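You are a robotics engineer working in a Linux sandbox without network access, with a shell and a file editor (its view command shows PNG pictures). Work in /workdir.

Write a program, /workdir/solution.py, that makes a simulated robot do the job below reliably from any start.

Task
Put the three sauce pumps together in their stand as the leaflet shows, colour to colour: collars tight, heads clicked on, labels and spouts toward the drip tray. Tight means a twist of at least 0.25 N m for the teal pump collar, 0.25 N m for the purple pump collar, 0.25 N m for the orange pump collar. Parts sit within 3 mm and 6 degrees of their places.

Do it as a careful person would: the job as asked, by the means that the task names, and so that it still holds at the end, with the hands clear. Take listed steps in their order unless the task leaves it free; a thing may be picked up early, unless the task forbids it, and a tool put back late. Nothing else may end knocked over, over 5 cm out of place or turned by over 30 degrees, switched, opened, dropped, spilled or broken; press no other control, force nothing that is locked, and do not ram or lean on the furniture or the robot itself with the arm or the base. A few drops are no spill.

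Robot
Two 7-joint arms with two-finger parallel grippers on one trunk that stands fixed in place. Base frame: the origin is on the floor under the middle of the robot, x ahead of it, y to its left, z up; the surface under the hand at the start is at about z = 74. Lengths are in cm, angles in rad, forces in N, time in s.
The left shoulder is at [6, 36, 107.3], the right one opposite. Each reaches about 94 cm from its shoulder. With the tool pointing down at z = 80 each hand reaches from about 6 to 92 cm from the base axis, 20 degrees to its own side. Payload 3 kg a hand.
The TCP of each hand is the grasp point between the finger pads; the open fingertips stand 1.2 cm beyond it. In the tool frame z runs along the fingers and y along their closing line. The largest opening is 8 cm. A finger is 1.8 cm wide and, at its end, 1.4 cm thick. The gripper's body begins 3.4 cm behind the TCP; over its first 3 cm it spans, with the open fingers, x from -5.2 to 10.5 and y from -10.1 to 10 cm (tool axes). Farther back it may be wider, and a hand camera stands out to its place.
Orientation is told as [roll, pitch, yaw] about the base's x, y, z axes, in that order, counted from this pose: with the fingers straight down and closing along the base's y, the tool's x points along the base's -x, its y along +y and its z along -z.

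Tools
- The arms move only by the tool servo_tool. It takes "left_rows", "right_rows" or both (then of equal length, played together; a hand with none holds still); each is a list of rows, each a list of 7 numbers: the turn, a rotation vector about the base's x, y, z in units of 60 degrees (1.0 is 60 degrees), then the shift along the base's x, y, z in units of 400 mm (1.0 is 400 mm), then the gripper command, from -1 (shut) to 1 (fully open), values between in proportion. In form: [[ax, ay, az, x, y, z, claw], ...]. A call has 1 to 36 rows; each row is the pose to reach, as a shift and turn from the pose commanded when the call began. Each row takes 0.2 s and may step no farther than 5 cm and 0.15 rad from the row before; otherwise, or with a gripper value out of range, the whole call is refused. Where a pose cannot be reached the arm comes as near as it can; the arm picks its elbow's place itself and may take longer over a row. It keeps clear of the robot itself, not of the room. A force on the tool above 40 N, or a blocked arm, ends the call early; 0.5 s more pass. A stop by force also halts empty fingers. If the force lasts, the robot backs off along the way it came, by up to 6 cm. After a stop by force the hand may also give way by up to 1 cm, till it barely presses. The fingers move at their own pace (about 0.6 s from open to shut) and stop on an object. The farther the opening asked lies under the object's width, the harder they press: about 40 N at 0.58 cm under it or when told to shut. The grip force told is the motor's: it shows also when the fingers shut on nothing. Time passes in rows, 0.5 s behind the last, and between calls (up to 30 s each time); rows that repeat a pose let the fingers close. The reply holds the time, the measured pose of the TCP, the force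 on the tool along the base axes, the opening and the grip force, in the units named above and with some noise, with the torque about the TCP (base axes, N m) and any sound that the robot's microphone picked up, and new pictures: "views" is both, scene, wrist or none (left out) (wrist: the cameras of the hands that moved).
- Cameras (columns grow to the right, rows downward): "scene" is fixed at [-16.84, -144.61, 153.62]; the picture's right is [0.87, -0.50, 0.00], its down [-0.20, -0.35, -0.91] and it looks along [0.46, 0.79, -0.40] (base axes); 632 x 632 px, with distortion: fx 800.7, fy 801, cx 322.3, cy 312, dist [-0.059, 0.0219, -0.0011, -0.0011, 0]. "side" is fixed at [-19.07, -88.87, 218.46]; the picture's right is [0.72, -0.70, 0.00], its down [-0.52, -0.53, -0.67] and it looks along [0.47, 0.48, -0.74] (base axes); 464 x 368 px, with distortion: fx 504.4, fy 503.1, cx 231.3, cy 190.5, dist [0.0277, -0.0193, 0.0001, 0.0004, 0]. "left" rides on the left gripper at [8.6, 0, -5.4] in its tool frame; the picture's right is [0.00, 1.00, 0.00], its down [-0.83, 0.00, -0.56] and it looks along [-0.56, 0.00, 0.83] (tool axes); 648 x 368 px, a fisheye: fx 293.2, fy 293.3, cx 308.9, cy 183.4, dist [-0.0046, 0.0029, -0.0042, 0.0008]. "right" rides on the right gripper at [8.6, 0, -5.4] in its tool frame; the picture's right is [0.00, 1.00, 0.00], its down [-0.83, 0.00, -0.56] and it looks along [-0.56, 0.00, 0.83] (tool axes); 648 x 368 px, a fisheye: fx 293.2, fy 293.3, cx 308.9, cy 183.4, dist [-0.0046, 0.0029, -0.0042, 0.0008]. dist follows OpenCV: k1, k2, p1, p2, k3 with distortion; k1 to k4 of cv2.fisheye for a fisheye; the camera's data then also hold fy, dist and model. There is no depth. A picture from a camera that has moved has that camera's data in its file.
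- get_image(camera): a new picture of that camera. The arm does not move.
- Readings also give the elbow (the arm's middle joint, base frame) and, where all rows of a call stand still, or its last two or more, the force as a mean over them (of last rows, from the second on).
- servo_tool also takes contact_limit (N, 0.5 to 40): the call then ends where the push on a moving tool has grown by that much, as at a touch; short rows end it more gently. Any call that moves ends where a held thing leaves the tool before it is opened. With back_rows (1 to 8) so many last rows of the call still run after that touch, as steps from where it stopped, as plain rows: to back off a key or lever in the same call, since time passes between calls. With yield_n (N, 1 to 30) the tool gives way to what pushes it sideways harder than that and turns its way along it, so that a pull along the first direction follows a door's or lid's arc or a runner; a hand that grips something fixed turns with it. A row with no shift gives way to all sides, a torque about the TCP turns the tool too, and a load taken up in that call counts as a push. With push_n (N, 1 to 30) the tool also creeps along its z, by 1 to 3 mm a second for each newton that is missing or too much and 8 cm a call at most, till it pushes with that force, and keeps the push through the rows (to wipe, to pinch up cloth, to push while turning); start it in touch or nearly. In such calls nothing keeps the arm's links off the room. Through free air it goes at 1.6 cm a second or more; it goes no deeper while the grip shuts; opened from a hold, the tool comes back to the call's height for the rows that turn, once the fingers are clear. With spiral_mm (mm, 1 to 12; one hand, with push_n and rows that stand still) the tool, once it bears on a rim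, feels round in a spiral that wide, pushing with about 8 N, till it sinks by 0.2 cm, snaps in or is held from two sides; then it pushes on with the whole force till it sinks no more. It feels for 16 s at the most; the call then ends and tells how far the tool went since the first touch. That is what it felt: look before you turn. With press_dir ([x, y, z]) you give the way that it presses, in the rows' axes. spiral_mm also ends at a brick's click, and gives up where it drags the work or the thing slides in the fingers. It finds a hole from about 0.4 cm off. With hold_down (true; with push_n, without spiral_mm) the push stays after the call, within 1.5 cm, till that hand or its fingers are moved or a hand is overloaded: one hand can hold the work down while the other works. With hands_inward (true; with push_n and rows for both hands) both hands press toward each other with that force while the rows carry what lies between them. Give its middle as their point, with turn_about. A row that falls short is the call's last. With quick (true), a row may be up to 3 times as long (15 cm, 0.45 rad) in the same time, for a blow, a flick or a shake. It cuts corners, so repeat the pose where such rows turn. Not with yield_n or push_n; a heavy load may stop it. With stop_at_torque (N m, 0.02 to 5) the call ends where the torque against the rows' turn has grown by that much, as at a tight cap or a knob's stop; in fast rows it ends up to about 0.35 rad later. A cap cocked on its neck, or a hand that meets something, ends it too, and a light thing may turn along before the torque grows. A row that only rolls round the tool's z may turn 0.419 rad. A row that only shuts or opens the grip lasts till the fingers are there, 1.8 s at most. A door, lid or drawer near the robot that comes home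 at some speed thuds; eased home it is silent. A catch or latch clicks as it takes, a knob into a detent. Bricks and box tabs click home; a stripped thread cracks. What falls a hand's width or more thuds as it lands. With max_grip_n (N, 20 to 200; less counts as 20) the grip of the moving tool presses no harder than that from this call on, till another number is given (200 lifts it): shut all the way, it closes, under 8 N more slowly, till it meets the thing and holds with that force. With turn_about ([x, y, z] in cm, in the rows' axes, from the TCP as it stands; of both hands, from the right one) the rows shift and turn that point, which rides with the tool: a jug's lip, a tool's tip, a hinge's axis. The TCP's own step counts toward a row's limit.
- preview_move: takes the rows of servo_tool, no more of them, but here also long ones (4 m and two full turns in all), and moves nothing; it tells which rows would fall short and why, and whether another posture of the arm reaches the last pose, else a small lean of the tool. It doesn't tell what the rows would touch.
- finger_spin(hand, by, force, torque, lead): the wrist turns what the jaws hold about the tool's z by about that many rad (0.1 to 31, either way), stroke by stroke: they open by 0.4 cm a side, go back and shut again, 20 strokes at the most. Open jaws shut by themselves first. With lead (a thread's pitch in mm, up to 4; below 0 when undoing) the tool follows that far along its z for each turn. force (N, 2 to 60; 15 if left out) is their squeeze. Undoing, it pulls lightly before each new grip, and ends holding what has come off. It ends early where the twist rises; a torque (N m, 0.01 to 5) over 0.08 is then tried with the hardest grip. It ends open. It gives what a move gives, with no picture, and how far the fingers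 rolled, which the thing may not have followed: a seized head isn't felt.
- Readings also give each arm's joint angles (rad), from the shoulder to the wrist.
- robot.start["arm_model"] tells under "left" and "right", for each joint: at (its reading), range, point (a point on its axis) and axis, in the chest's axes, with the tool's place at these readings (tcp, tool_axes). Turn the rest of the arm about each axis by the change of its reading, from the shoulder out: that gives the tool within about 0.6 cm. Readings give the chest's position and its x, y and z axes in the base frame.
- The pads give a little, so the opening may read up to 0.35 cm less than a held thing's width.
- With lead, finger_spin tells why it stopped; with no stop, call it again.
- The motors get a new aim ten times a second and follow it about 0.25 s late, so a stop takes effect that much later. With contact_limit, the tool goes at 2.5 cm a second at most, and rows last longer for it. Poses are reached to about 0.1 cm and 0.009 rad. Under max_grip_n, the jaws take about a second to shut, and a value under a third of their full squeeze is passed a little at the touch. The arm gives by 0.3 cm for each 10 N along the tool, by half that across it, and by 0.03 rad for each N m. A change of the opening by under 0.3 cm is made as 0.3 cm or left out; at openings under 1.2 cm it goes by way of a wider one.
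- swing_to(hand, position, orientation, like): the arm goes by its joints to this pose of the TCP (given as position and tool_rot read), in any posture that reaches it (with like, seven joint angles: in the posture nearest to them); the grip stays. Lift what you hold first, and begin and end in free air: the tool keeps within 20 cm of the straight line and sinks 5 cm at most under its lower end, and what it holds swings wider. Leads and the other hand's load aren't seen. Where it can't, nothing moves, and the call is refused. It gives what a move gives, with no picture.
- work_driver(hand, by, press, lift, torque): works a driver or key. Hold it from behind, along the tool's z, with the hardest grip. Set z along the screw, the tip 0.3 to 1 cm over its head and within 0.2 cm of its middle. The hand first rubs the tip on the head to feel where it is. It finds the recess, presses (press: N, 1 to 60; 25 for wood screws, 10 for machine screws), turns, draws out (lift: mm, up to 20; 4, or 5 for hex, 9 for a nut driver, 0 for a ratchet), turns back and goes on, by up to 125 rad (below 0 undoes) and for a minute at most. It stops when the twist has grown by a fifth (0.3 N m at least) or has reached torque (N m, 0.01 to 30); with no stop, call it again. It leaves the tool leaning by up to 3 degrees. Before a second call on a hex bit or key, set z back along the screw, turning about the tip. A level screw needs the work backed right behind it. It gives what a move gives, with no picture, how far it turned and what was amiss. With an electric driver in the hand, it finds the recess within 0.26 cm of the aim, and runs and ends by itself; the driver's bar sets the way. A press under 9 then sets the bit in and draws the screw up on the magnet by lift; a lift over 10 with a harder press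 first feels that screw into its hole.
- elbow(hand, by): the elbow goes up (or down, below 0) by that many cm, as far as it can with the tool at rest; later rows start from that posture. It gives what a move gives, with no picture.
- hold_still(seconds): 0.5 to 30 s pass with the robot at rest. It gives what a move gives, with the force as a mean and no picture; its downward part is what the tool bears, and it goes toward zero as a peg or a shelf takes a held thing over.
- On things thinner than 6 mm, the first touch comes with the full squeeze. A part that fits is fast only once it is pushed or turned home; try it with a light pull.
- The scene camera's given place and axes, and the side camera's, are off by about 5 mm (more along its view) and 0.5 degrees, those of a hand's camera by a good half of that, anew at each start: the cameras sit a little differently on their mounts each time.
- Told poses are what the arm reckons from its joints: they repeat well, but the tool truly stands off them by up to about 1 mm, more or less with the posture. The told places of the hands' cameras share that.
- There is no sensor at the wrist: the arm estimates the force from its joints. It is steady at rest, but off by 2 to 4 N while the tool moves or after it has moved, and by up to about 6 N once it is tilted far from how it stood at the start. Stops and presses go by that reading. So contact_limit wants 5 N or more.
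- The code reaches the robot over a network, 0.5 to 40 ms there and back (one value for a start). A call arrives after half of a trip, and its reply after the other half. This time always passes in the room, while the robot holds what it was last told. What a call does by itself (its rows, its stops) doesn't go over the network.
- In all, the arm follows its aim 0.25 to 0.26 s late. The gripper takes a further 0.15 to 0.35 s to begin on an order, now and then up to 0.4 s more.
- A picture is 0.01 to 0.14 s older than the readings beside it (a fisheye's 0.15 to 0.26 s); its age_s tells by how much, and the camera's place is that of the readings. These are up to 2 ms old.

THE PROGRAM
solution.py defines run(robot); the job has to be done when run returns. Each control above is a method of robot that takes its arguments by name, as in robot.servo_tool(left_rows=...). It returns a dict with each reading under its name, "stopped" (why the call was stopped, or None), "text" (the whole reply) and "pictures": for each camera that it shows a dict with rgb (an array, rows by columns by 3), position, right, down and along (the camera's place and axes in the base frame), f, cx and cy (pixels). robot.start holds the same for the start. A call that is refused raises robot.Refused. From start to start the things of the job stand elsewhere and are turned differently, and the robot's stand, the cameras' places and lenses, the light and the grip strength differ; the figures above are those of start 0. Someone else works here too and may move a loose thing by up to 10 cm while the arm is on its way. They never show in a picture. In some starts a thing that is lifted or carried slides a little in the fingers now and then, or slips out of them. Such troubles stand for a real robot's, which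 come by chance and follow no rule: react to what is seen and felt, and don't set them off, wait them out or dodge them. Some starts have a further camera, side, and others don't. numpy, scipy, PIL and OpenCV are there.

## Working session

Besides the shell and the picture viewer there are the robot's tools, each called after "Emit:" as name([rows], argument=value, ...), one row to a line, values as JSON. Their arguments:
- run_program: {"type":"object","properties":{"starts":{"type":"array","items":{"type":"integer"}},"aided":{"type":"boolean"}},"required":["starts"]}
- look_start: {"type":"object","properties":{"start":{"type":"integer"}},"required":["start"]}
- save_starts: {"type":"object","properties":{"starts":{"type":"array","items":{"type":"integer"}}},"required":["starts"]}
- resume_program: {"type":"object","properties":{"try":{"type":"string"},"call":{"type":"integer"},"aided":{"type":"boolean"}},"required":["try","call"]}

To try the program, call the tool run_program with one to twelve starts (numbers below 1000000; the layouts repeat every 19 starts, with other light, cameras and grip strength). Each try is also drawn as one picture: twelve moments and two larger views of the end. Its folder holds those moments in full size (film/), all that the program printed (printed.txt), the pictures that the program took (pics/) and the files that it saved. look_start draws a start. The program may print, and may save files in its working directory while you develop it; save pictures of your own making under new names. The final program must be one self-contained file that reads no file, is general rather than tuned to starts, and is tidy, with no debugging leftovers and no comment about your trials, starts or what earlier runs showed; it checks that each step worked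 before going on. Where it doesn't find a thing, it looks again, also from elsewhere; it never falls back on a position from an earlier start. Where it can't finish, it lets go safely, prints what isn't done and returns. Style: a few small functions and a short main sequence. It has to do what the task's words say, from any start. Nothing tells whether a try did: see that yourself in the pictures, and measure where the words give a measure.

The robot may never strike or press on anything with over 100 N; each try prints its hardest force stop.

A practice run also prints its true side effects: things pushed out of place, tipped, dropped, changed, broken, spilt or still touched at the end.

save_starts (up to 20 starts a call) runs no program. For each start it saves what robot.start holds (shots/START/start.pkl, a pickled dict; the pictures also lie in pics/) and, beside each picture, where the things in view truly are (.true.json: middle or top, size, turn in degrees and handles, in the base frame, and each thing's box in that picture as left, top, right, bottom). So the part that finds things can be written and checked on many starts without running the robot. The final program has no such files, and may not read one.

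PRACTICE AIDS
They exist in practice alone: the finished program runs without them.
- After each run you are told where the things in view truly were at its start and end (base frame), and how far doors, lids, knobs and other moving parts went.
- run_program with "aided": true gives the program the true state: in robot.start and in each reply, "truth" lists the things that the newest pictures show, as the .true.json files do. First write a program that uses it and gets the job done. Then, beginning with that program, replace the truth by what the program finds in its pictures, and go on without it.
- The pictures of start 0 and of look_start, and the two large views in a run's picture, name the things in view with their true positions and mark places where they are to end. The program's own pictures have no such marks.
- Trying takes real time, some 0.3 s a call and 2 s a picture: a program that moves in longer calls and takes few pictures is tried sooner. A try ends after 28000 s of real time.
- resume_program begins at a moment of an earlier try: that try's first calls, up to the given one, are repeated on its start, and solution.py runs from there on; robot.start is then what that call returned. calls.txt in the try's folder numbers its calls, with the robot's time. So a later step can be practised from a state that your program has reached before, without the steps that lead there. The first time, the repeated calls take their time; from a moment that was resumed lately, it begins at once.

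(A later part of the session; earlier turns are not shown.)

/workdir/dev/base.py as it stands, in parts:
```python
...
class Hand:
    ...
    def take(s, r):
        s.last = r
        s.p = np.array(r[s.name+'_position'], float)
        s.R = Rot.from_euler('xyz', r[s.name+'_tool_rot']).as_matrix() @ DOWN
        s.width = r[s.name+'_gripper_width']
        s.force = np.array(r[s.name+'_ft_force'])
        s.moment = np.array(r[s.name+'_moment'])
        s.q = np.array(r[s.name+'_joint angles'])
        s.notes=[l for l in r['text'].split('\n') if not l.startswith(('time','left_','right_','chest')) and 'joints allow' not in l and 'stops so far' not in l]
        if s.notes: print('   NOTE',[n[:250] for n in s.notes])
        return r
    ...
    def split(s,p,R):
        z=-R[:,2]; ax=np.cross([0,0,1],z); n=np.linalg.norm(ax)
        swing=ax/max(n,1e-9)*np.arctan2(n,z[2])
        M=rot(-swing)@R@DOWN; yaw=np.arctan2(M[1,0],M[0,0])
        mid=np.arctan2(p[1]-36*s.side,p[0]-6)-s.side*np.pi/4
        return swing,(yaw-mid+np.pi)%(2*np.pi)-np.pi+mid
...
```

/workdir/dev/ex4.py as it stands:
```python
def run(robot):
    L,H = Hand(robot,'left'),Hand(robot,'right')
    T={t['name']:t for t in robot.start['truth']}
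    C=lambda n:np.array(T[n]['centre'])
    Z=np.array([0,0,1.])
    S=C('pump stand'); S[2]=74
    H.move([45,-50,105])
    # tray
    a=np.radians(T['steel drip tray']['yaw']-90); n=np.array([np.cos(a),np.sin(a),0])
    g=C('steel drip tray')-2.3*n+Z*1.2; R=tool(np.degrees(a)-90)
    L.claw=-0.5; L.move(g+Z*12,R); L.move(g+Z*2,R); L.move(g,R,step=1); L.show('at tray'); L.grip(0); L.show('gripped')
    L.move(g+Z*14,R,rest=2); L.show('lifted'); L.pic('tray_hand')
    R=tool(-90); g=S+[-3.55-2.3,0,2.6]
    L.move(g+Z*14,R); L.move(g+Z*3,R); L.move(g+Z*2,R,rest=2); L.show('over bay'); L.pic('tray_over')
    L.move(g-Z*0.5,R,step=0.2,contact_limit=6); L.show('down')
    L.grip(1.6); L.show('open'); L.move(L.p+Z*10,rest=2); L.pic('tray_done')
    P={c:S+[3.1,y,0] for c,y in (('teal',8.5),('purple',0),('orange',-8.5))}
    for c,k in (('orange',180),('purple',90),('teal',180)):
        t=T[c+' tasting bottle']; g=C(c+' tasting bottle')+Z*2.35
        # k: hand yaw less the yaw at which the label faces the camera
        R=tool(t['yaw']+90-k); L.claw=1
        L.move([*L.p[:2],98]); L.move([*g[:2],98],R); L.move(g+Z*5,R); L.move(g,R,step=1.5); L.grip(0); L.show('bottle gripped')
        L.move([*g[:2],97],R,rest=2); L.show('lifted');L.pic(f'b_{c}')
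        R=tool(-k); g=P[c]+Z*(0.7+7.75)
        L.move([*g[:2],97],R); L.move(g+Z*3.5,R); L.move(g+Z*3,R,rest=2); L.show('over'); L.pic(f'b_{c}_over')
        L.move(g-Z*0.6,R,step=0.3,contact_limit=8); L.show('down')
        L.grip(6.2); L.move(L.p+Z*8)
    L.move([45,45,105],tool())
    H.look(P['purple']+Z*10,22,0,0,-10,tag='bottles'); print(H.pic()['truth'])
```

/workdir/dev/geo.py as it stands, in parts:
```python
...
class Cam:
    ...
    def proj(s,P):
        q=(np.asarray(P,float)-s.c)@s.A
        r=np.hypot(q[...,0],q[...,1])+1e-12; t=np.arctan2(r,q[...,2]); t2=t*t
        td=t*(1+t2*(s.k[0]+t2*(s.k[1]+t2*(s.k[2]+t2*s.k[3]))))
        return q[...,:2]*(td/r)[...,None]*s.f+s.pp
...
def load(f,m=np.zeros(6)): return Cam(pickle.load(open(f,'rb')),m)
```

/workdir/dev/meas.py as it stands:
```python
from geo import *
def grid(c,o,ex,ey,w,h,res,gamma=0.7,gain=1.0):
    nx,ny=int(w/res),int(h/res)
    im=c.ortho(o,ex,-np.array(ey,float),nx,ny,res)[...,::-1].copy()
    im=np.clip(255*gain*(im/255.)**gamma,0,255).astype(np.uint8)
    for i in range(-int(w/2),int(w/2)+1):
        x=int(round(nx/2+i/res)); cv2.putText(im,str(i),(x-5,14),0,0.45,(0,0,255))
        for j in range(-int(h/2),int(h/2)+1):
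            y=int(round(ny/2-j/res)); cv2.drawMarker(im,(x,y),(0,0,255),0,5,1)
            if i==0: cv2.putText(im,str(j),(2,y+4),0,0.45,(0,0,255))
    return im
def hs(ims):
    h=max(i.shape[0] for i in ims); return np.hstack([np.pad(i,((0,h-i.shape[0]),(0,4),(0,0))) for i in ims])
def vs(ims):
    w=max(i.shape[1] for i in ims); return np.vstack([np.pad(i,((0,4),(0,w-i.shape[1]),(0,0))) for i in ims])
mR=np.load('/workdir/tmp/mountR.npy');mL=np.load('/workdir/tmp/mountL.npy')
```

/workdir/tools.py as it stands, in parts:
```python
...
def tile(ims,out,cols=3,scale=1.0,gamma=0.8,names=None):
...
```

View /workdir/tmp/a.png

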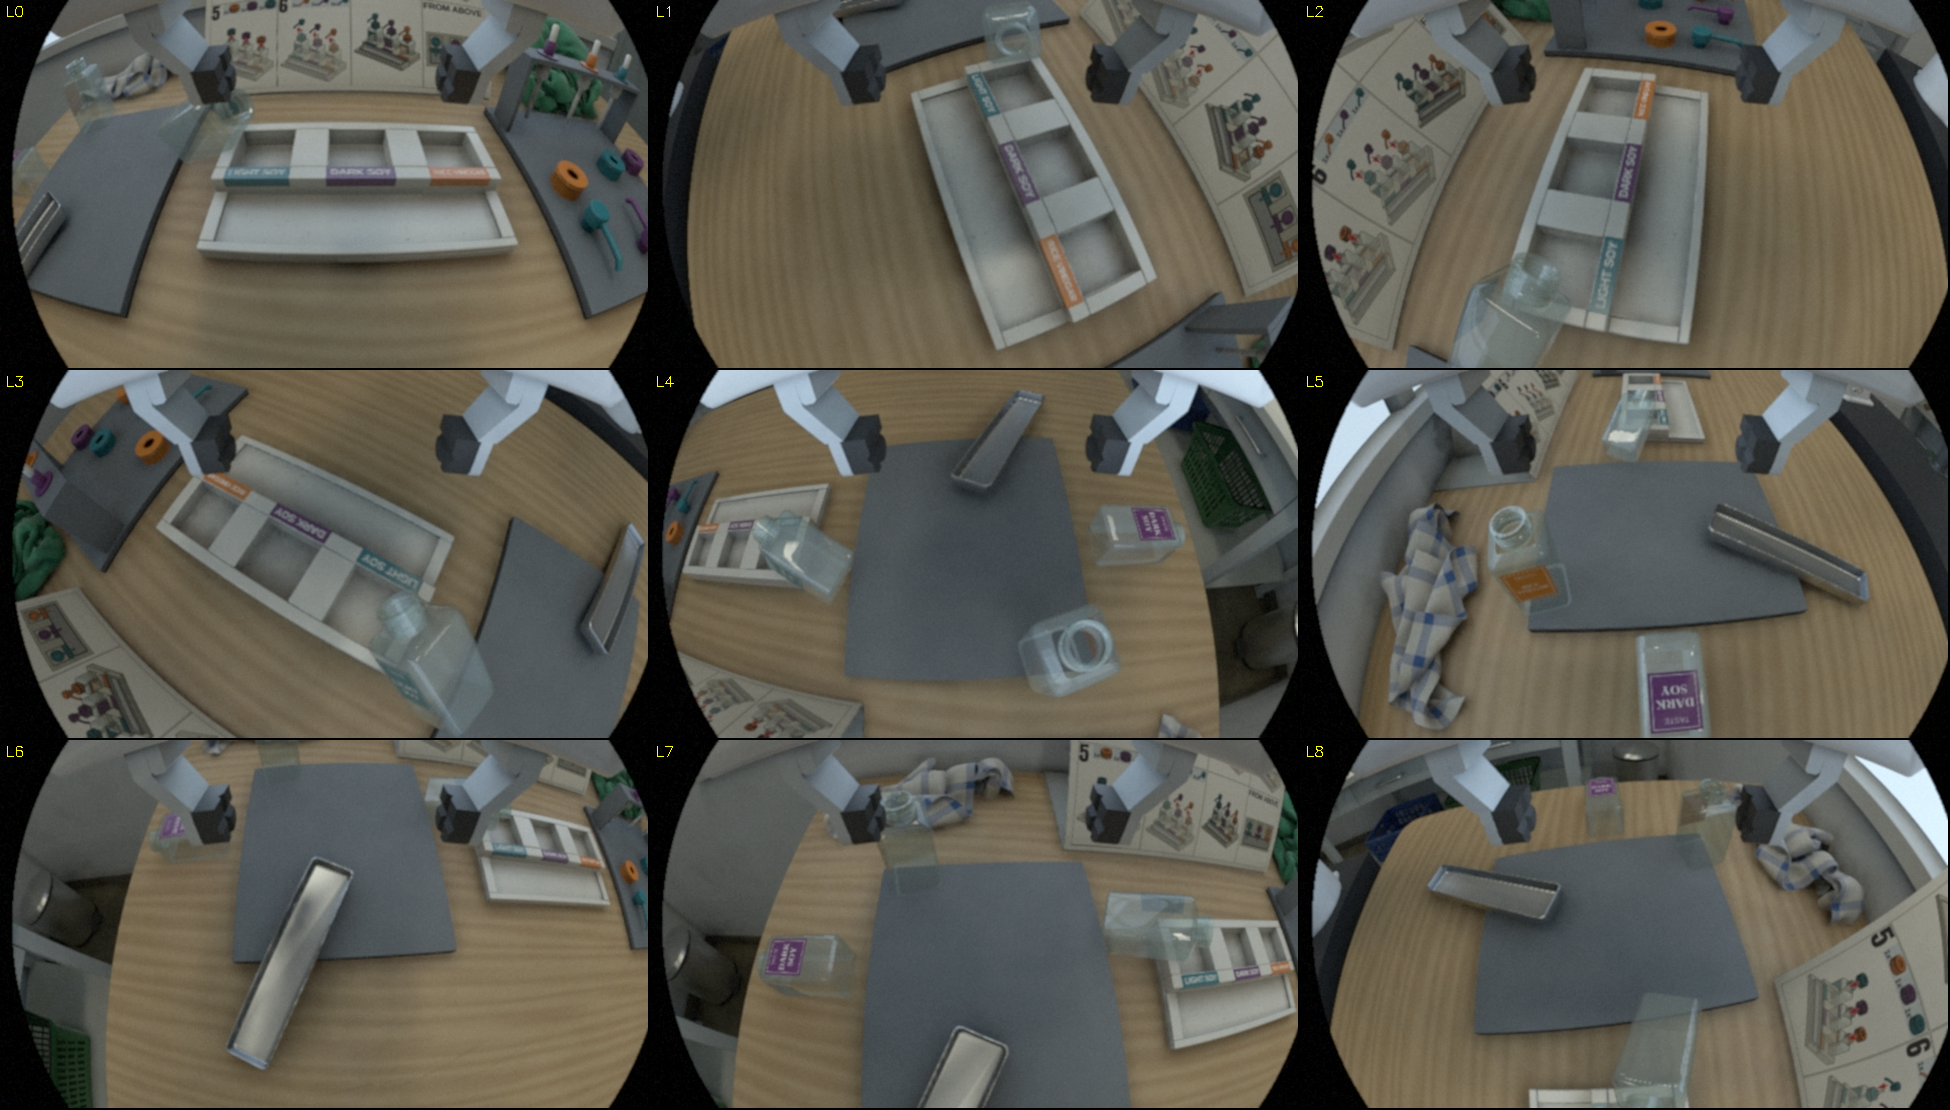

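View /workdir/tmp/b.png

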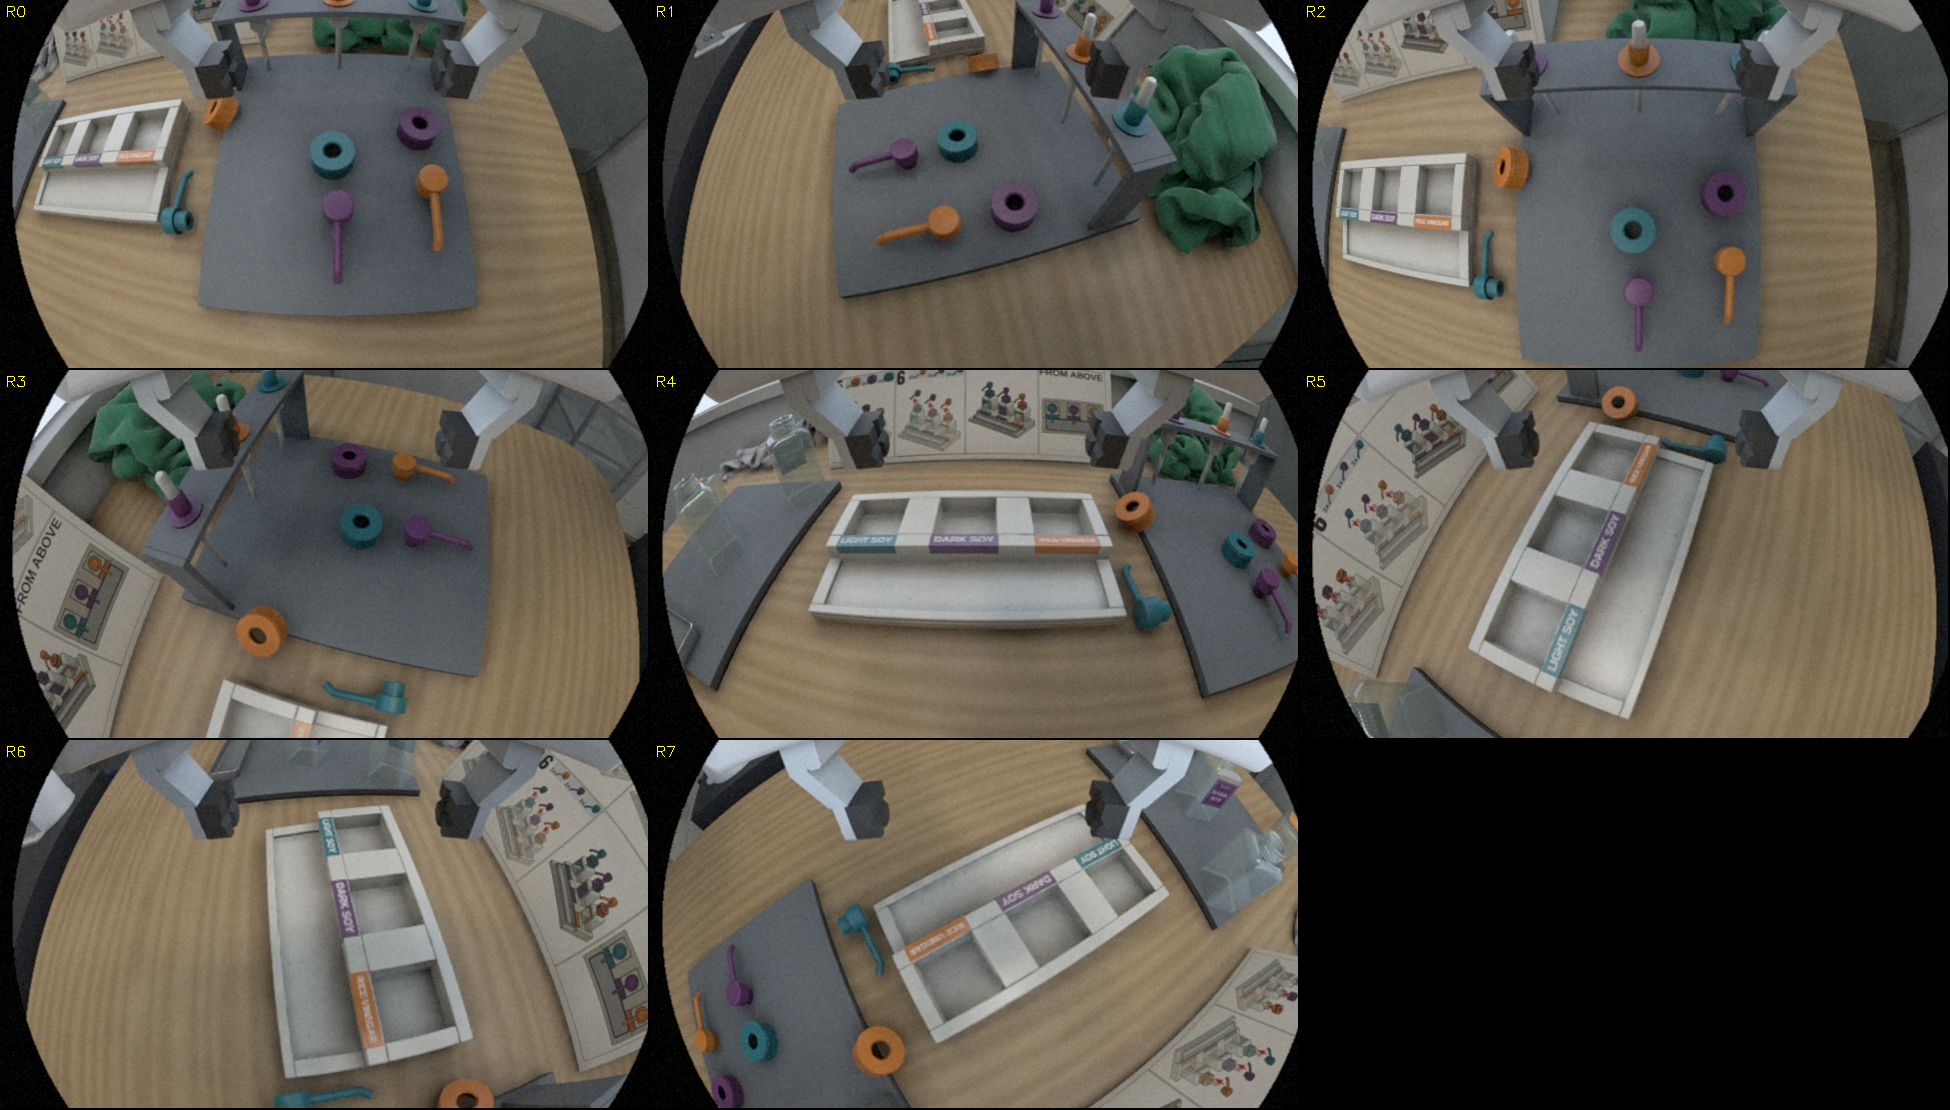

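```bash
cd /workdir && python - <<'E'
from tools import *
import pickle
ims=[];names=[]
for s,k in ((7,12),(7,15),(3,12),(3,15),(11,12),(11,15),(16,12),(16,13),(5,15)):
    p=pickle.load(open(f'data/survey{s}.pkl','rb'))[k]
    f=cv2.GaussianBlur(p['rgb'].astype(np.float32),(0,0),1.5)+5
    l=np.log(f); g=l[...,1]-0.6*l[...,0]-0.4*l[...,2]
    g-=np.median(g[:260,100:550])
    ims.append(np.clip(80+g*1500,0,255).astype(np.uint8)[::-1,::-1]); names.append(f'{s} {p["tag"]}')
tile(ims,'tmp/a.png',3,1,1,names)
E
```

```text
(no output)
```

View /workdir/tmp/a.png

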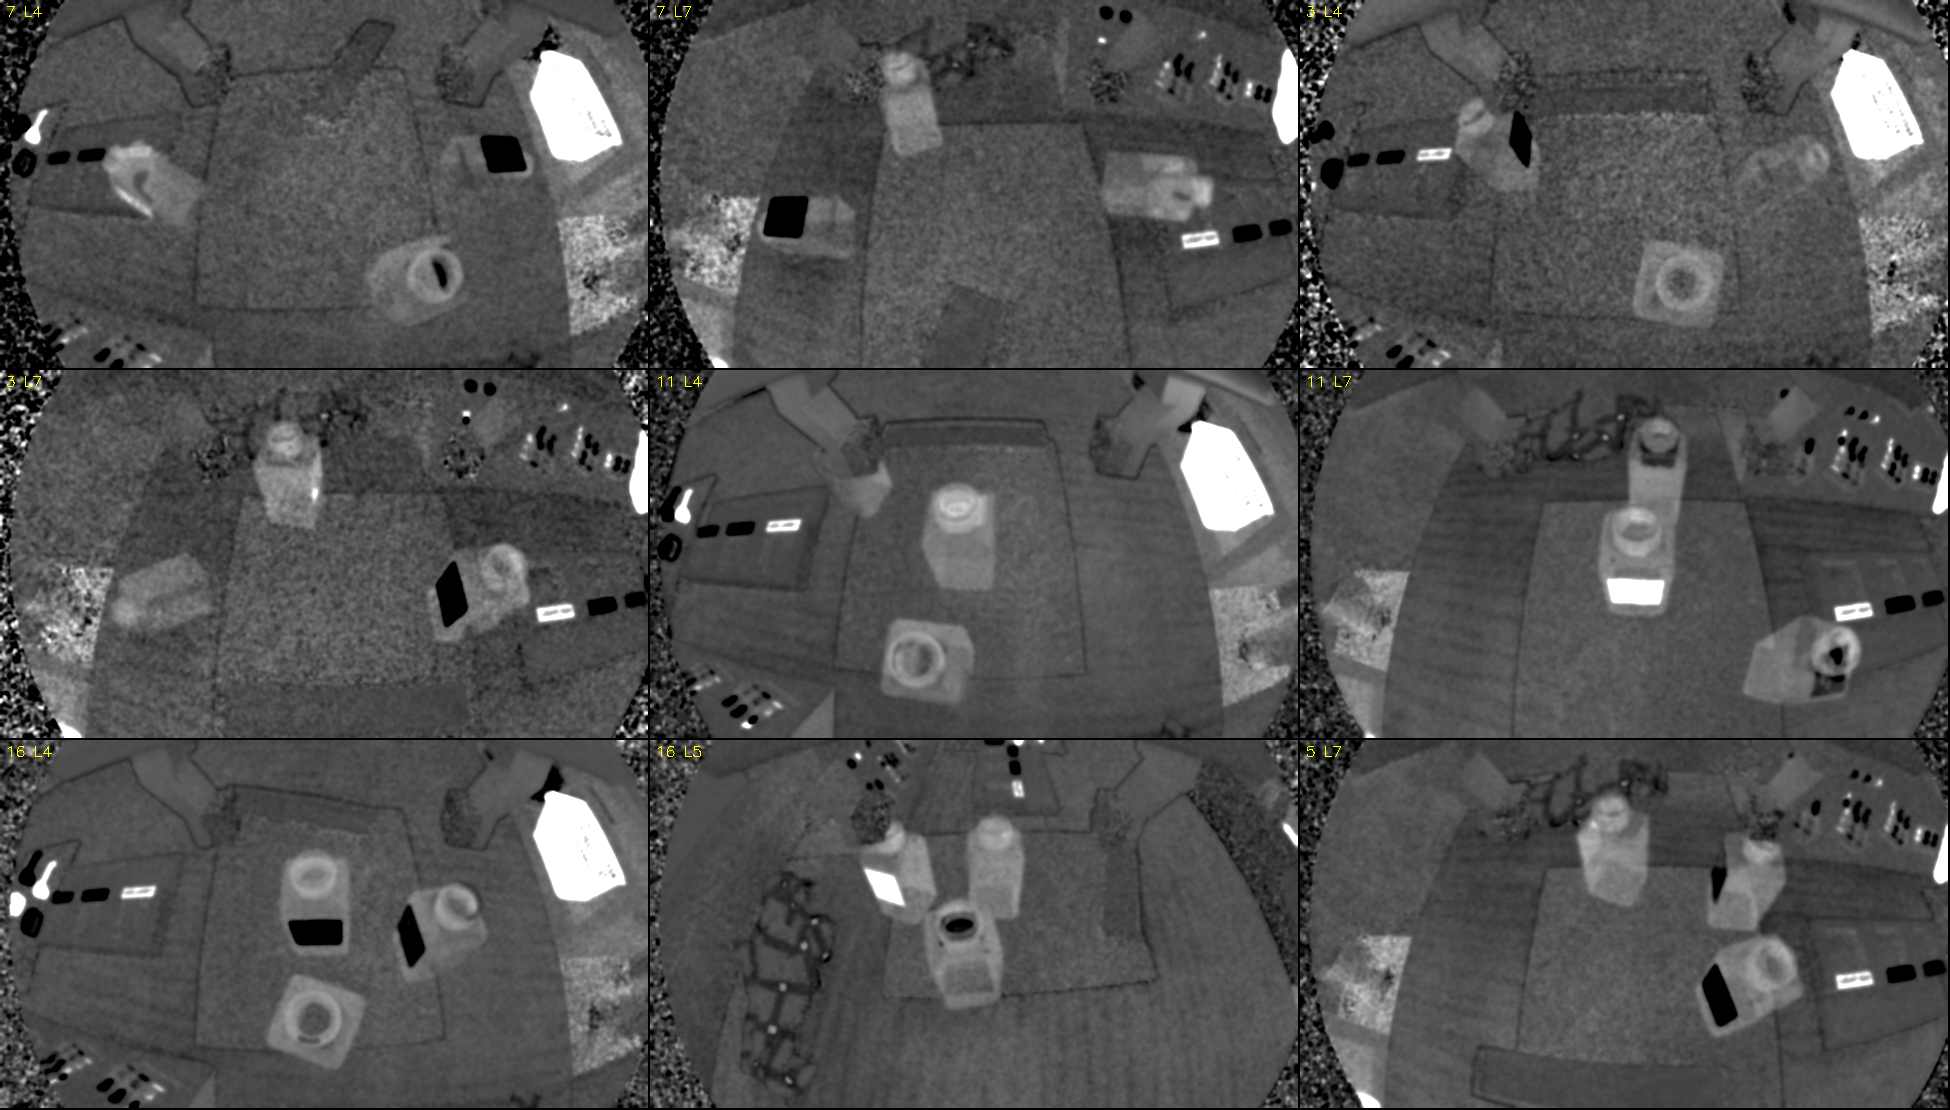

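```bash
cd /workdir && cat > dev/st1.py <<'E'
import sys; sys.path.insert(0,'dev')
from geo import *
rows={}
for s in range(19):
    P=pickle.load(open(f'data/survey{s}.pkl','rb'))
    T={}
    for p in P:
        for t in p['truth']: T[t['name']]=t
    S=np.array(T['pump stand']['centre'])
    pts={'wood':S+[-11,0,-1.5],'white':S+[3,4.2,1.5],'board':np.array(T['grey parts board']['centre'])*[1,1,0]+[-2,4,75.2]}
    for c in ('teal','purple','orange'):
        t=T[c+' pump head']; a=np.radians(t['yaw']+90)
        if t['tilt']==0: pts[c]=np.array(t['centre'])+[2.35*np.cos(a),2.35*np.sin(a),0.8]
    if 'green staff t-shirt' in T: pts['shirt']=np.array(T['green staff t-shirt']['centre'])
    else: pts['shirt']=np.array([93,S[1]-36,78])
    for p in P[:8]:
        c=Cam(p); f=cv2.GaussianBlur(p['rgb'].astype(np.float32),(0,0),1.5)
        for k,x in pts.items():
            u,v=c.proj(x)
            if 60<u<580 and 10<v<255 and np.linalg.norm(x-c.c)<45:
                r=f[int(v),int(u)]; l=np.log(r+5)
                rows.setdefault(k,[]).append([s,*r,l[0]-l[2],l[1]-.6*l[0]-.4*l[2]])
np.set_printoptions(precision=2,suppress=True,linewidth=200)
for k,r in rows.items():
    r=np.array(r); print(k,len(r)); print('   p10',np.percentile(r[:,1:],10,0),' p50',np.median(r[:,1:],0),' p90',np.percentile(r[:,1:],90,0))
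for k in ('white','wood'):
    r=np.array(rows[k]); print(k,np.array([np.median(r[r[:,0]==s][:,4:],0) for s in range(19)]).T)
from meas import *
c=load('runs/005_start0/bot2.pkl',mL)
im=grid(c,[92,13.6,84],[1,0,0],[0,0,1],30,26,0.05)
cv2.imwrite('tmp/a.png',im)
E
python dev/st1.py
```

```text
wood 93
   p10 [82.36 69.52 49.75  0.35  0.01]  p50 [99.26 84.8  62.98  0.44  0.02]  p90 [119.17 101.47  75.05   0.52   0.04]
white 97
   p10 [125.65 126.62 122.86  -0.08   0.01]  p50 [144.51 148.64 146.62  -0.01   0.02]  p90 [167.23 171.07 172.56   0.06   0.03]
board 111
   p10 [43.23 48.3  50.19 -0.22  0.01]  p50 [55.97 61.27 65.75 -0.14  0.03]  p90 [68.06 75.51 81.77 -0.04  0.04]
teal 88
   p10 [23.21 60.66 67.01 -1.01  0.21]  p50 [33.88 74.04 80.75 -0.82  0.4 ]  p90 [57.99 88.89 97.84 -0.41  0.5 ]
purple 92
   p10 [48.17 27.9  51.07 -0.14 -0.55]  p50 [59.51 39.44 65.83 -0.08 -0.39]  p90 [79.64 56.73 82.47  0.02 -0.29]
orange 62
   p10 [94.03 56.99 22.55  0.93 -0.07]  p50 [112.84  65.56  28.79   1.18  -0.  ]  p90 [135.76  83.02  47.72   1.43   0.03]
shirt 19
   p10 [21.47 49.14 32.06 -0.47  0.55]  p50 [28.49 62.36 43.86 -0.39  0.57]  p90 [31.42 70.22 49.56 -0.29  0.6 ]
white [[ 0.   -0.08 -0.02 -0.05 -0.03  0.08  0.01  0.02 -0.07 -0.01 -0.03  0.03  0.07  0.01 -0.03  0.   -0.1   0.07 -0.02]
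 [ 0.02  0.03 -0.    0.01  0.04  0.02  0.01  0.02  0.03  0.02  0.03  0.02  0.02  0.01  0.03  0.02  0.03  0.    0.01]]
wood [[0.44 0.37 0.44 0.38 0.42 0.56 0.45 0.47 0.36 0.45 0.4  0.45 0.54 0.47 0.42 0.48 0.33 0.5  0.43]
 [0.02 0.04 0.   0.02 0.04 0.03 0.02 0.02 0.02 0.02 0.03 0.03 0.02 0.01 0.03 0.03 0.03 0.01 0.02]]
```

View /workdir/tmp/a.png

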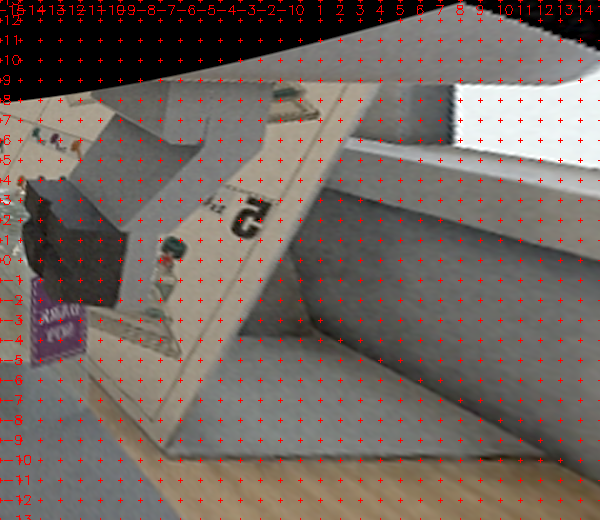

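```bash
mkdir -p /workdir/src && cd /workdir && cat > src/a_geometry.py <<'E'
"""Assemble three sauce pumps in their stand: tray, bottles, tubes, collars, heads.

Every thing is a set of convex pieces.  Its pose is found by fitting their outline to the pictures of the
hand cameras, and the same pieces keep the hands clear of it.  Lengths are in cm, poses are 4 x 4 matrices.
"""
import itertools

import cv2
import numpy as np
from scipy import ndimage
from scipy.spatial import ConvexHull
from scipy.spatial.transform import Rotation

TABLE = 74.0
BOARD = 1.2
POCKET_Y = {'orange': -8.5, 'purple': 0.0, 'teal': 8.5}
COLOURS = tuple(POCKET_Y)


# ---------------------------------------------------------------- poses

def shift(x=0.0, y=0.0, z=0.0):
    pose = np.eye(4)
    pose[:3, 3] = x, y, z
    return pose


def spin(vector):
    pose = np.eye(4)
    pose[:3, :3] = cv2.Rodrigues(np.asarray(vector, float))[0]
    return pose


def turn(axes, *degrees):
    """Turns about the named axes, each about the axis as the turns before have left it."""
    pose = np.eye(4)
    for axis, angle in zip(axes, degrees):
        pose = pose @ spin(np.eye(3)['xyz'.index(axis)] * np.radians(angle))
    return pose


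def tool(yaw=0.0, pitch=0.0):
    """A hand with its fingers down; pitch points them away from the camera's side."""
    return turn('zy', yaw, 180 - pitch)


def inverse(pose):
    return np.linalg.inv(pose)


def carry(pose, points):
    return np.asarray(points) @ pose[:3, :3].T + pose[:3, 3]


def rotvec(matrix):
    return Rotation.from_matrix(matrix[:3, :3]).as_rotvec()


def nudged(pose, step):
    """The pose shifted by step[:3] and turned about its origin by step[3:], in its own axes."""
    return pose @ shift(*step[:3]) @ spin(step[3:6])


def offset(start, end):
    """The step that nudges start to end."""
    between = inverse(start) @ end
    return np.r_[between[:3, 3], rotvec(between)]


def tilt(pose):
    return np.degrees(np.arccos(np.clip(pose[2, 2], -1, 1)))


def heading(pose):
    return np.degrees(np.arctan2(pose[1, 0] - pose[0, 1], pose[0, 0] + pose[1, 1]))


def levelled(pose):
    return shift(*pose[:3, 3]) @ turn('z', heading(pose))


def unit(vectors):
    return vectors / (np.linalg.norm(vectors, axis=-1, keepdims=True) + 1e-12)


def spread(cm, degrees):
    """Expected errors along and about a thing's own axes, as one vector."""
    return np.r_[np.broadcast_to(cm, 3), np.radians(np.broadcast_to(degrees, 3))]


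# ---------------------------------------------------------------- shapes
# A thing's origin is the middle of its foot; its label or spout faces -x.

def box(xs, ys, zs):
    return np.array(list(itertools.product(xs, ys, zs)), float)


def ring(z, radius, half_x=0.0, half_y=0.0):
    """A circle, or a rectangle with corners of that radius."""
    angles = np.radians(np.arange(7.5, 360, 15))
    x, y = np.cos(angles), np.sin(angles)
    return np.c_[radius * x + np.sign(x) * max(half_x - radius, 0),
                 radius * y + np.sign(y) * max(half_y - radius, 0), np.full(len(x), z)]


def rod(low, high, radius):
    return np.r_[ring(low, radius), ring(high, radius)]


def pipe(start, end, radius):
    """A rod between two points of the x-z plane."""
    dx, dz = np.subtract(end, start)
    place = shift(start[0], 0, start[1]) @ turn('y', np.degrees(np.arctan2(dx, dz)))
    return carry(place, rod(0, np.hypot(dx, dz), radius))


BOTTLE = [np.r_[ring(0, .7, 2.6, 2.6), ring(8.2, .7, 2.6, 2.6), ring(9.2, .7, 1.8, 1.8)], rod(9.2, 10.8, 1.42)]
LABEL = box([-2.63, -2.6], [-1.9, 1.9], [3.25, 7.95])
BOSS = [rod(0, .2, 1.4), rod(.2, 2, .65)]
STEM = rod(2, 4, .39)
DIP = [rod(-2.7, 0, .85), rod(-8.8, -2.7, .3)]
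COLLAR = [rod(0, 2, 1.97)]
HEAD = [rod(0, 1.2, .87), rod(1.2, 2.6, 1.3), pipe((-1, 1.98), (-5.05, 1.85), .38), pipe((-4.9, 1.9), (-5.75, 1.25), .36)]
TRAY_RIM = ring(1.6, .5, 2.35, 11)
TRAY = [np.r_[ring(0, .5, 2.35, 11), TRAY_RIM]]
STAND = [box([-6.9, 6.9], [-12.5, 12.5], [0, 1.4]), box([-1, 6.9], [-12.5, 12.5], [0, 3])]
STAND_LABELS = {c: [box([-1, .3], [y - 2.8, y + 2.8], [3, 3.02])] for c, y in POCKET_Y.items()}
RACK = [box([-1.7, 1.7], [-12.2, 12.2], [-1, 0]), box([-1.7, 1.7], [-12.2, -11], [-10, 0]),
        box([-1.7, 1.7], [11, 12.2], [-10, 0])]
LEAFLET = [np.r_[box([16.5, 40], [-26, 26], [0]), box([32, 40], [-26, 26], [27])]]
FINGER = [box([-.9, .9], [0, 1.4], [-.6, 1.2]), np.r_[box([-.9, .9], [0, 1.4], [-.6]), box([-1.05, 1.05], [.3, 2.6], [-2.2, -3.4])]]
PALM = [np.r_[box([-2.2, 2.2], [-10.1, 10.1], [-3.4]), box([-3.1, 3.1], [-10.1, 10.1], [-6.5, -10.3])],
        box([-5.3, -2.5], [-1.6, 1.6], [-3.9, -8.5])]
WRIST = [box([7.3, 11.2], [-1.4, 1.4], [-4.5, -8.4]), box([2.5, 8], [-1.4, 1.4], [-6, -10]), rod(-24, -10.3, 5.5)]


def fingers(width):
    return [(piece + [0, width / 2, 0]) * [1, side, 1] for piece in FINGER for side in (1, -1)]


class Solid:
    """Convex pieces that tell how far points lie outside them."""

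    def __init__(self, pieces):
        self.pieces = pieces
        self.planes = [np.unique(ConvexHull(piece).equations.round(4), axis=0) for piece in pieces]
        self.corners = np.concatenate(pieces)
        self.low, self.high = self.corners.min(0), self.corners.max(0)

    def distance(self, points):
        return np.min([(points @ planes[:, :3].T + planes[:, 3]).max(1) for planes in self.planes], axis=0)

    def lattice(self, step, margin=0.0):
        axes = [np.linspace(a - margin, b + margin, int((b - a + 2 * margin) / step) + 2) for a, b in zip(self.low, self.high)]
        return box(*axes)


SOLIDS = {kind: Solid(pieces) for kind, pieces in dict(
    stand=STAND, rack=RACK, leaflet=LEAFLET, tray=TRAY, bottle=BOTTLE, tube=BOSS + [STEM] + DIP, collar=COLLAR,
    head=HEAD).items()}


class Thing:
    def __init__(self, kind, colour=None, pose=None):
        self.kind, self.colour, self.pose = kind, colour, pose
        self.solid = SOLIDS[kind]
        self.views = []                 # the pictures that show it where it is now
        self.done = False

    def __str__(self):
        return f'{self.colour} {self.kind}' if self.colour else self.kind

    def looks(self):
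        """Pairs of a picture channel and the pieces whose outline shows in it."""
        if self.kind == 'stand':
            return [('pale', STAND), *STAND_LABELS.items()]
        if self.kind == 'tray':
            return [('grey', TRAY)]
        if self.kind == 'bottle':
            return [('glass', BOTTLE)]
        return [(self.colour, BOSS if self.kind == 'tube' else self.solid.pieces)]

E
cat > src/b_vision.py <<'E'

# ---------------------------------------------------------------- pictures

class View:
    """One picture of a hand's fisheye camera."""

    def __init__(self, picture, arm):
        self.arm, self.tool = arm, arm.pose.copy()
        u, _, vt = np.linalg.svd(np.array([picture['right'], picture['down'], picture['along']], float).T)
        self.told = shift(*picture['position'])
        self.told[:3, :3] = u @ vt
        self.focal = np.array([picture['f'], picture['fy']])
        self.middle = np.array([picture['cx'], picture['cy']])
        self.lens = np.r_[picture['dist'][::-1], 1.0]
        self.rgb = np.asarray(picture['rgb'])
        self.channels = {}
        self.free = self.free_part(arm.width)

    @property
    def pose(self):
        return self.told @ self.arm.mount

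    def project(self, points):
        pose = self.pose
        local = (points - pose[:3, 3]) @ pose[:3, :3]
        radius = np.hypot(local[..., 0], local[..., 1]) + 1e-9
        angle = np.minimum(np.arctan2(radius, local[..., 2]), 1.6)
        return local[..., :2] * (angle * np.polyval(self.lens, angle ** 2) / radius)[..., None] * self.focal + self.middle

    def free_part(self, width):
        """1 where the picture shows the room, 0 on the hand itself and outside the lens's circle."""
        free = np.zeros(self.rgb.shape[:2], np.uint8)
        cv2.circle(free, tuple(int(v) for v in self.middle), int(1.07 * self.focal[0]), 1, -1)
        palm = [np.r_[box([-2.2, 2.2], [y, y + 2], [-3.4]), box([-3, 3], [y, y + 2], [-6])] for y in range(-10, 10, 2)]
        for piece in fingers(width) + palm:
            cv2.fillConvexPoly(free, cv2.convexHull(self.project(carry(self.tool, piece)).astype(np.int32)), 0)
        return cv2.erode(free, np.ones((9, 9), np.uint8), borderValue=0).astype(np.float32)

    def tints(self, blur):
        """Warmth and greenness, freed of the camera's colour cast by way of the wooden table."""
        red, green, blue = cv2.split(np.log(cv2.GaussianBlur(self.rgb.astype(np.float32), (0, 0), blur) + 5))
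        warm, greenish = red - blue, green - .6 * red - .4 * blue
        wood = (self.free > 0) & (warm > .25) & (warm < .7) & (abs(greenish) < .1)
        if wood.sum() < 2000:
            return warm, greenish - .02
        return warm - np.median(warm[wood]) + .44, greenish - np.median(greenish[wood])

    def channel(self, name):
        """How much each pixel looks like the named stuff, from 0 to 1."""
        if name not in self.channels:
            warm, green = self.tints(1.5 if name == 'glass' else .8)
            grey = np.log(cv2.GaussianBlur(self.rgb.mean(2, dtype=np.float32), (0, 0), .6) + 10)
            if name == 'glass':
                label = np.maximum((-green - .03) / .03, (warm - .65) / .1)
                value = np.maximum((green - .005) / .04, cv2.dilate(label, np.ones((3, 3))))
            elif name == 'lines':
                value = cv2.GaussianBlur(np.minimum(cv2.morphologyEx(grey, cv2.MORPH_GRADIENT, np.ones((3, 3))) / .3, 1), (0, 0), 1.5)
            else:
                value = {'teal': np.minimum((green - .02) / .25, (-warm - 1.1 * green + .05) / .15),
                         'purple': (-green - .04) / .26, 'orange': (warm - .5) / .45, 'pale': (.42 - warm) / .4,
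                         'grey': (grey - 2.5) / 3.1}[name]
            self.channels[name] = np.clip(value, 0, 1).astype(np.float32)
        return self.channels[name]

    def sample(self, name, points):
        """The channel's values at these points, and which of them are in sight."""
        pixels = self.project(points).astype(np.float32).reshape(-1, points.shape[-2], 2)
        values, seen = (cv2.remap(image, pixels, None, cv2.INTER_LINEAR).reshape(points.shape[:-1])
                        for image in (self.channel(name), self.free))
        return values, seen > .99


def outline(pieces, pose, view, spacing=5.0):
    """Points on the pieces' common outline as the camera sees it, and the outward step of one pixel at each."""
    eye = view.pose[:3, 3]
    rays = [carry(pose, piece) - eye for piece in pieces]
    ahead = unit(unit(np.concatenate(rays)).mean(0))
    right = unit(np.cross(ahead, [.36, .48, .8]))
    plane = np.array([right, np.cross(ahead, right)]).T
    hulls = []
    for ray in rays:
        flat = ray @ plane / np.maximum(ray @ ahead, 1e-3)[:, None]
        corners = ray[cv2.convexHull(flat.astype(np.float32), returnPoints=False)[:, 0]]
        following = np.roll(corners, -1, 0)
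        hulls.append((corners, following, unit(np.cross(following, corners))))
    points, normals = [], []
    for k, (corners, following, outward) in enumerate(hulls):
        ends = np.r_[0, np.cumsum(np.linalg.norm(unit(following) - unit(corners), axis=1))] * view.focal[0]
        where = np.interp(np.arange(spacing / 2, ends[-1], spacing), ends, np.arange(len(ends)))
        side = where.astype(int)
        ray = corners[side] + (where - side)[:, None] * (following - corners)[side]
        shows = np.ones(len(ray), bool)
        for other in hulls[:k] + hulls[k + 1:]:
            shows &= ((unit(ray) + outward[side] * 1.5 / view.focal[0]) @ other[2].T).max(1) > 0
        points.append(ray[shows])
        normals.append(outward[side][shows])
    points, normals = np.concatenate(points), np.concatenate(normals)
    return points + eye, normals * np.linalg.norm(points, axis=1, keepdims=True) / view.focal[0]


def edges(looks, pose, view, reach):
    """Outline points, their normals per pixel, how far out the picture's edge lies, and how clear it is."""
    found = []
    steps = np.arange(-reach - 2, reach + 3.0)
    for name, pieces in looks:
        points, normals = outline(pieces, pose, view)
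        if not len(points):
            continue
        values, seen = view.sample(name, points[:, None] + steps[:, None] * normals[:, None])
        fall = values[:, :-2] - values[:, 2:]
        fall = np.minimum(abs(fall) * 6, 1.5) if name == 'grey' else fall * (2.5 if name == 'glass' else 1.7)
        fall = fall * (seen[:, :-2] & seen[:, 2:])
        best = (fall * np.exp(-(steps[1:-1] / (reach + 1)) ** 2))[:, 1:-1].argmax(1) + 1
        before, peak, after = (fall[np.arange(len(best)), best + k] for k in (-1, 0, 1))
        fine = np.clip((after - before) / (2 * np.maximum(2 * peak - before - after, 1e-3)), -1, 1)
        keep = seen[:, reach:reach + 5].all(1)
        found.append(np.c_[points, normals / (normals ** 2).sum(1, keepdims=True), steps[best + 1] + fine,
                           np.clip(peak, 0, 1)][keep])
    found = np.concatenate(found or [np.zeros((0, 8))])
    return found[:, :3], found[:, 3:6], found[:, 6], found[:, 7]


def levers(frame, points, normals):
    """How many pixels the outline moves outward for each part of a nudge of that frame."""
    axes = frame[:3, :3]
    return np.c_[normals @ axes, np.cross(points - frame[:3, 3], normals) @ axes]


def robust_step(slopes, misses, weights, known, doubt, scale):
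    """Least squares with a prior, in which edges that lie far off count little."""
    step = np.zeros(slopes.shape[1])
    for k in range(3):
        weighted = slopes.T * weights / (1 + ((misses - slopes @ step) / (scale * (2 if k == 0 else 1))) ** 2)
        step = np.linalg.solve(weighted @ slopes + np.diag(doubt ** -2), weighted @ misses + known / doubt ** 2)
    return step


def fit(looks, pose, views, doubt, reaches=(8, 8, 5, 3, 2, 2)):
    """The pose near the given one whose outline lies best on the pictures' edges."""
    first = pose
    for reach in reaches:
        points, normals, misses, weights = map(np.concatenate, zip(*(edges(looks, pose, v, reach) for v in views)))
        slopes = np.c_[levers(pose, points, normals), np.ones(len(points))]
        step = robust_step(slopes, misses, weights ** 2 / 4, np.r_[offset(pose, first), 0], np.r_[doubt, .25], reach / 2.5)
        pose = nudged(pose, step)
    return pose


def support(looks, pose, views):
    """The share of the outline in sight that lies on a clear edge."""
    _, _, misses, weights = map(np.concatenate, zip(*(edges(looks, pose, view, 3) for view in views)))
    return float((np.minimum(weights * 2, 1) * np.exp(-(misses / 2) ** 4)).sum() / (len(misses) + 5))


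def calibrate(stand, arm, views):
    """Fit the camera's seat on its mount, together with the stand's place as this arm reckons it."""
    pose, doubt = stand.pose, np.r_[spread([3, 3, .05], [.1, .1, 5]), spread(.5, .6), .25]
    for reach in (12, 12, 8, 5, 3, 2, 2, 2):
        rows = []
        for view in views:
            points, normals, misses, weights = edges(stand.looks(), pose, view, reach)
            rows.append(np.c_[levers(pose, points, normals), -levers(view.pose, points, normals), np.ones(len(points)),
                              misses, weights ** 2 / 4])
        rows = np.concatenate(rows)
        known = np.r_[offset(pose, stand.pose), offset(arm.mount, np.eye(4)), 0]
        step = robust_step(rows[:, :-2], rows[:, -2], rows[:, -1], known, doubt, reach / 2.5)
        pose, arm.mount = nudged(pose, step[:6]), nudged(arm.mount, step[6:12])
    return pose

E
cat > dev/off.py <<'E'
import pickle,sys,time,glob
for f in sorted(glob.glob('/workdir/src/[abc]_*.py')): exec(compile(open(f).read(),f,'exec'))
sys.path.insert(0,'/workdir'); from tools import tile
np.set_printoptions(precision=2,suppress=True,linewidth=220)
class FakeArm:
    def __init__(s): s.mount=np.eye(4)
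def mkview(p,arm):
    arm.pose=shift(*p['p']); arm.pose[:3,:3]=p['R']; arm.width=p['width']
    v=View(p,arm); v.tag=p.get('tag'); return v
def survey(s):
    P=pickle.load(open(f'/workdir/data/survey{s}.pkl','rb'))
    arms={'left':FakeArm(),'right':FakeArm()}
    T={}
    for p in P:
        for t in p['truth']: T[t['name']]=t
    return [mkview(p,arms[p['hand']]) for p in P],arms,T
NAMES={'bottle':'{} tasting bottle','collar':'{} pump collar','head':'{} pump head','tube':'{} pump tube','tray':'steel drip tray','stand':'pump stand'}
MID={'bottle':[0,0,5.4],'collar':[0,0,1],'head':[-2.35,0,1.3],'tube':[0,0,-2.4],'tray':[0,0,.8],'stand':[0,0,1.5]}
def true_pose(T,kind,colour=None):
    t=T[NAMES[kind].format(colour)]
    return shift(*t['centre'])@turn('z',t['yaw']+90)@shift(*-np.array(MID[kind])), t['tilt']
def draw(v,items,base=None,scale=2):
    im=v.rgb if base is None else cv2.cvtColor((v.channel(base)*255).astype(np.uint8),cv2.COLOR_GRAY2RGB)
    im=cv2.resize(im,None,fx=scale,fy=scale,interpolation=cv2.INTER_CUBIC)
    for looks,pose in items:
        P,N,d,w=edges(looks,pose,v,3)
        for uv,dd,ww in zip(v.project(P),d,w):
            cv2.circle(im,tuple(((uv+.5)*scale-.5).round().astype(int)),1,(0,255,0) if abs(dd)<1.5 and ww>.25 else (255,0,0),-1)
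    return im
E
cat > dev/t1.py <<'E'
exec(open('/workdir/dev/off.py').read())
for s in range(19):
    V,arms,T=survey(s); S,_=true_pose(T,'stand')
    st=Thing('stand',pose=S@shift(.4,-.4,0))
    out=[]
    t=time.time()
    for name,vs in (('right',V[4:8]),('left',V[8:12])):
        p=calibrate(st,arms[name],vs); out+= [offset(S,p)[:3],np.degrees(offset(S,p)[5]).round(2),offset(np.eye(4),arms[name].mount)*[1,1,1,57,57,57],round(support(st.looks(),p,vs),2)]
        if s==0 and name=='right': tile([draw(v,[(st.looks(),p)])[::-1,::-1] for v in vs],'tmp/a.png',2,.75)
    print(s,*out,round(time.time()-t,1))
E
python dev/t1.py
```

```text
0 [-0.07  0.02  0.01] 0.23 [ 0.24  0.12  0.08  0.13  0.16 -0.5 ] 0.85 [-0.18  0.03  0.01] -0.03 [ 0.21 -0.08  0.6  -0.14 -0.1   0.24] 0.84 0.6
1 [0.02 0.05 0.01] 0.08 [ 0.41  0.14  0.7   0.01  0.17 -0.33] 0.83 [0.01 0.02 0.  ] 0.0 [-0.01  0.02  0.17 -0.22 -0.11  0.22] 0.85 0.4
2 [-0.13  0.14  0.02] 0.27 [ 0.2   0.18  0.14  0.21  0.49 -0.67] 0.84 [-0.07  0.11  0.01] -0.38 [ 0.24  0.43 -0.02 -0.02 -0.23  0.5 ] 0.82 0.4
3 [0.03 0.01 0.03] 0.32 [-0.06  0.17  0.18  0.16  0.06 -0.52] 0.85 [0.12 0.07 0.02] -0.28 [0.07 0.3  0.17 0.16 0.06 0.24] 0.85 0.5
4 [-0.    0.06  0.  ] 0.23 [-0.11 -0.22  0.01  0.12  0.16 -0.07] 0.84 [-0.02  0.02  0.02] -0.27 [ 0.47 -0.   -0.43  0.04 -0.14 -0.11] 0.85 0.4
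5 [-0.11 -0.1   0.01] -0.15 [-0.08 -0.06 -0.11  0.02 -0.04 -0.1 ] 0.84 [-0.05 -0.04  0.04] -0.4 [ 0.06 -0.1   0.16  0.01 -0.25  0.44] 0.8 0.4
6 [-0.08  0.06  0.01] 0.06 [-0.02 -0.35 -0.24 -0.    0.02 -0.15] 0.84 [-0.08  0.05 -0.01] -0.1 [ 0.   -0.15  0.03 -0.   -0.08  0.02] 0.84 0.4
7 [-0.07  0.1  -0.  ] 0.05 [-0.12  0.1   0.23  0.    0.39 -0.08] 0.79 [-0.11  0.15  0.01] -0.15 [ 0.01 -0.1  -0.05  0.04 -0.46  0.23] 0.76 0.4
8 [-0.09 -0.04  0.02] 0.06 [ 0.18  0.27  0.57  0.18  0.   -0.28] 0.83 [-0.07  0.03  0.02] -0.26 [-0.08  0.18  0.06 -0.35 -0.08  0.47] 0.85 0.4
9 [ 0.   -0.07  0.01] 0.22 [ 0.06 -0.32  0.18 -0.1   0.04 -0.06] 0.85 [-0.1  -0.06  0.02] -0.36 [ 0.08 -0.01  0.41 -0.12 -0.33  0.36] 0.85 0.5
10 [-0.05 -0.01  0.  ] 0.01 [ 0.31  0.03  0.38  0.17  0.13 -0.17] 0.83 [-0.1  -0.08  0.01] -0.23 [ 0.19 -0.04 -0.18 -0.03 -0.02  0.24] 0.85 0.4
11 [-0.1  -0.03 -0.  ] -0.01 [ 0.3   0.33  0.05 -0.1   0.1   0.01] 0.83 [-0.06 -0.01  0.04] -0.21 [ 0.03  0.    0.2  -0.47 -0.35  0.53] 0.85 0.4
12 [-0.05 -0.03  0.01] 0.28 [-0.14  0.29  0.21  0.27  0.24 -0.52] 0.85 [-0.07  0.07  0.01] -0.26 [ 0.15  0.12 -0.31 -0.27 -0.02  0.41] 0.84 0.4
13 [0.07 0.08 0.02] 0.18 [ 0.11  0.28  0.38 -0.04  0.21 -0.15] 0.81 [0.11 0.11 0.02] 0.01 [ 0.05  0.02 -0.19 -0.38 -0.15  0.17] 0.84 0.4
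14 [0.01 0.08 0.02] 0.29 [-0.3  -0.02  0.28 -0.1   0.11 -0.46] 0.84 [-0.06 -0.06  0.02] -0.12 [-0.05  0.13 -0.47  0.27 -0.15  0.17] 0.81 0.4
15 [ 0.05 -0.08 -0.  ] -0.0 [-0.22 -0.06 -0.28 -0.09  0.1  -0.06] 0.85 [-0.07 -0.06  0.01] -0.28 [ 0.05  0.26  0.15 -0.07  0.01  0.38] 0.84 0.4
16 [-0.08 -0.05  0.02] 0.66 [-0.03  0.39 -0.01 -0.13  0.05 -0.44] 0.82 [-0.08 -0.02  0.01] -0.53 [ 0.21 -0.03 -0.2   0.13 -0.13  0.29] 0.82 0.4
17 [0.01 0.02 0.  ] 0.11 [ 0.14 -0.17 -0.05  0.29  0.22 -0.03] 0.75 [ 0.18 -0.03  0.02] -0.33 [0.06 0.06 0.61 0.13 0.06 0.15] 0.81 0.4
18 [-0.06  0.14  0.  ] 0.3 [ 0.2  -0.03 -0.03 -0.02  0.38 -0.17] 0.84 [-0.01 -0.01  0.01] -0.38 [-0.02  0.02  0.66 -0.08 -0.18  0.44] 0.83 0.4
```

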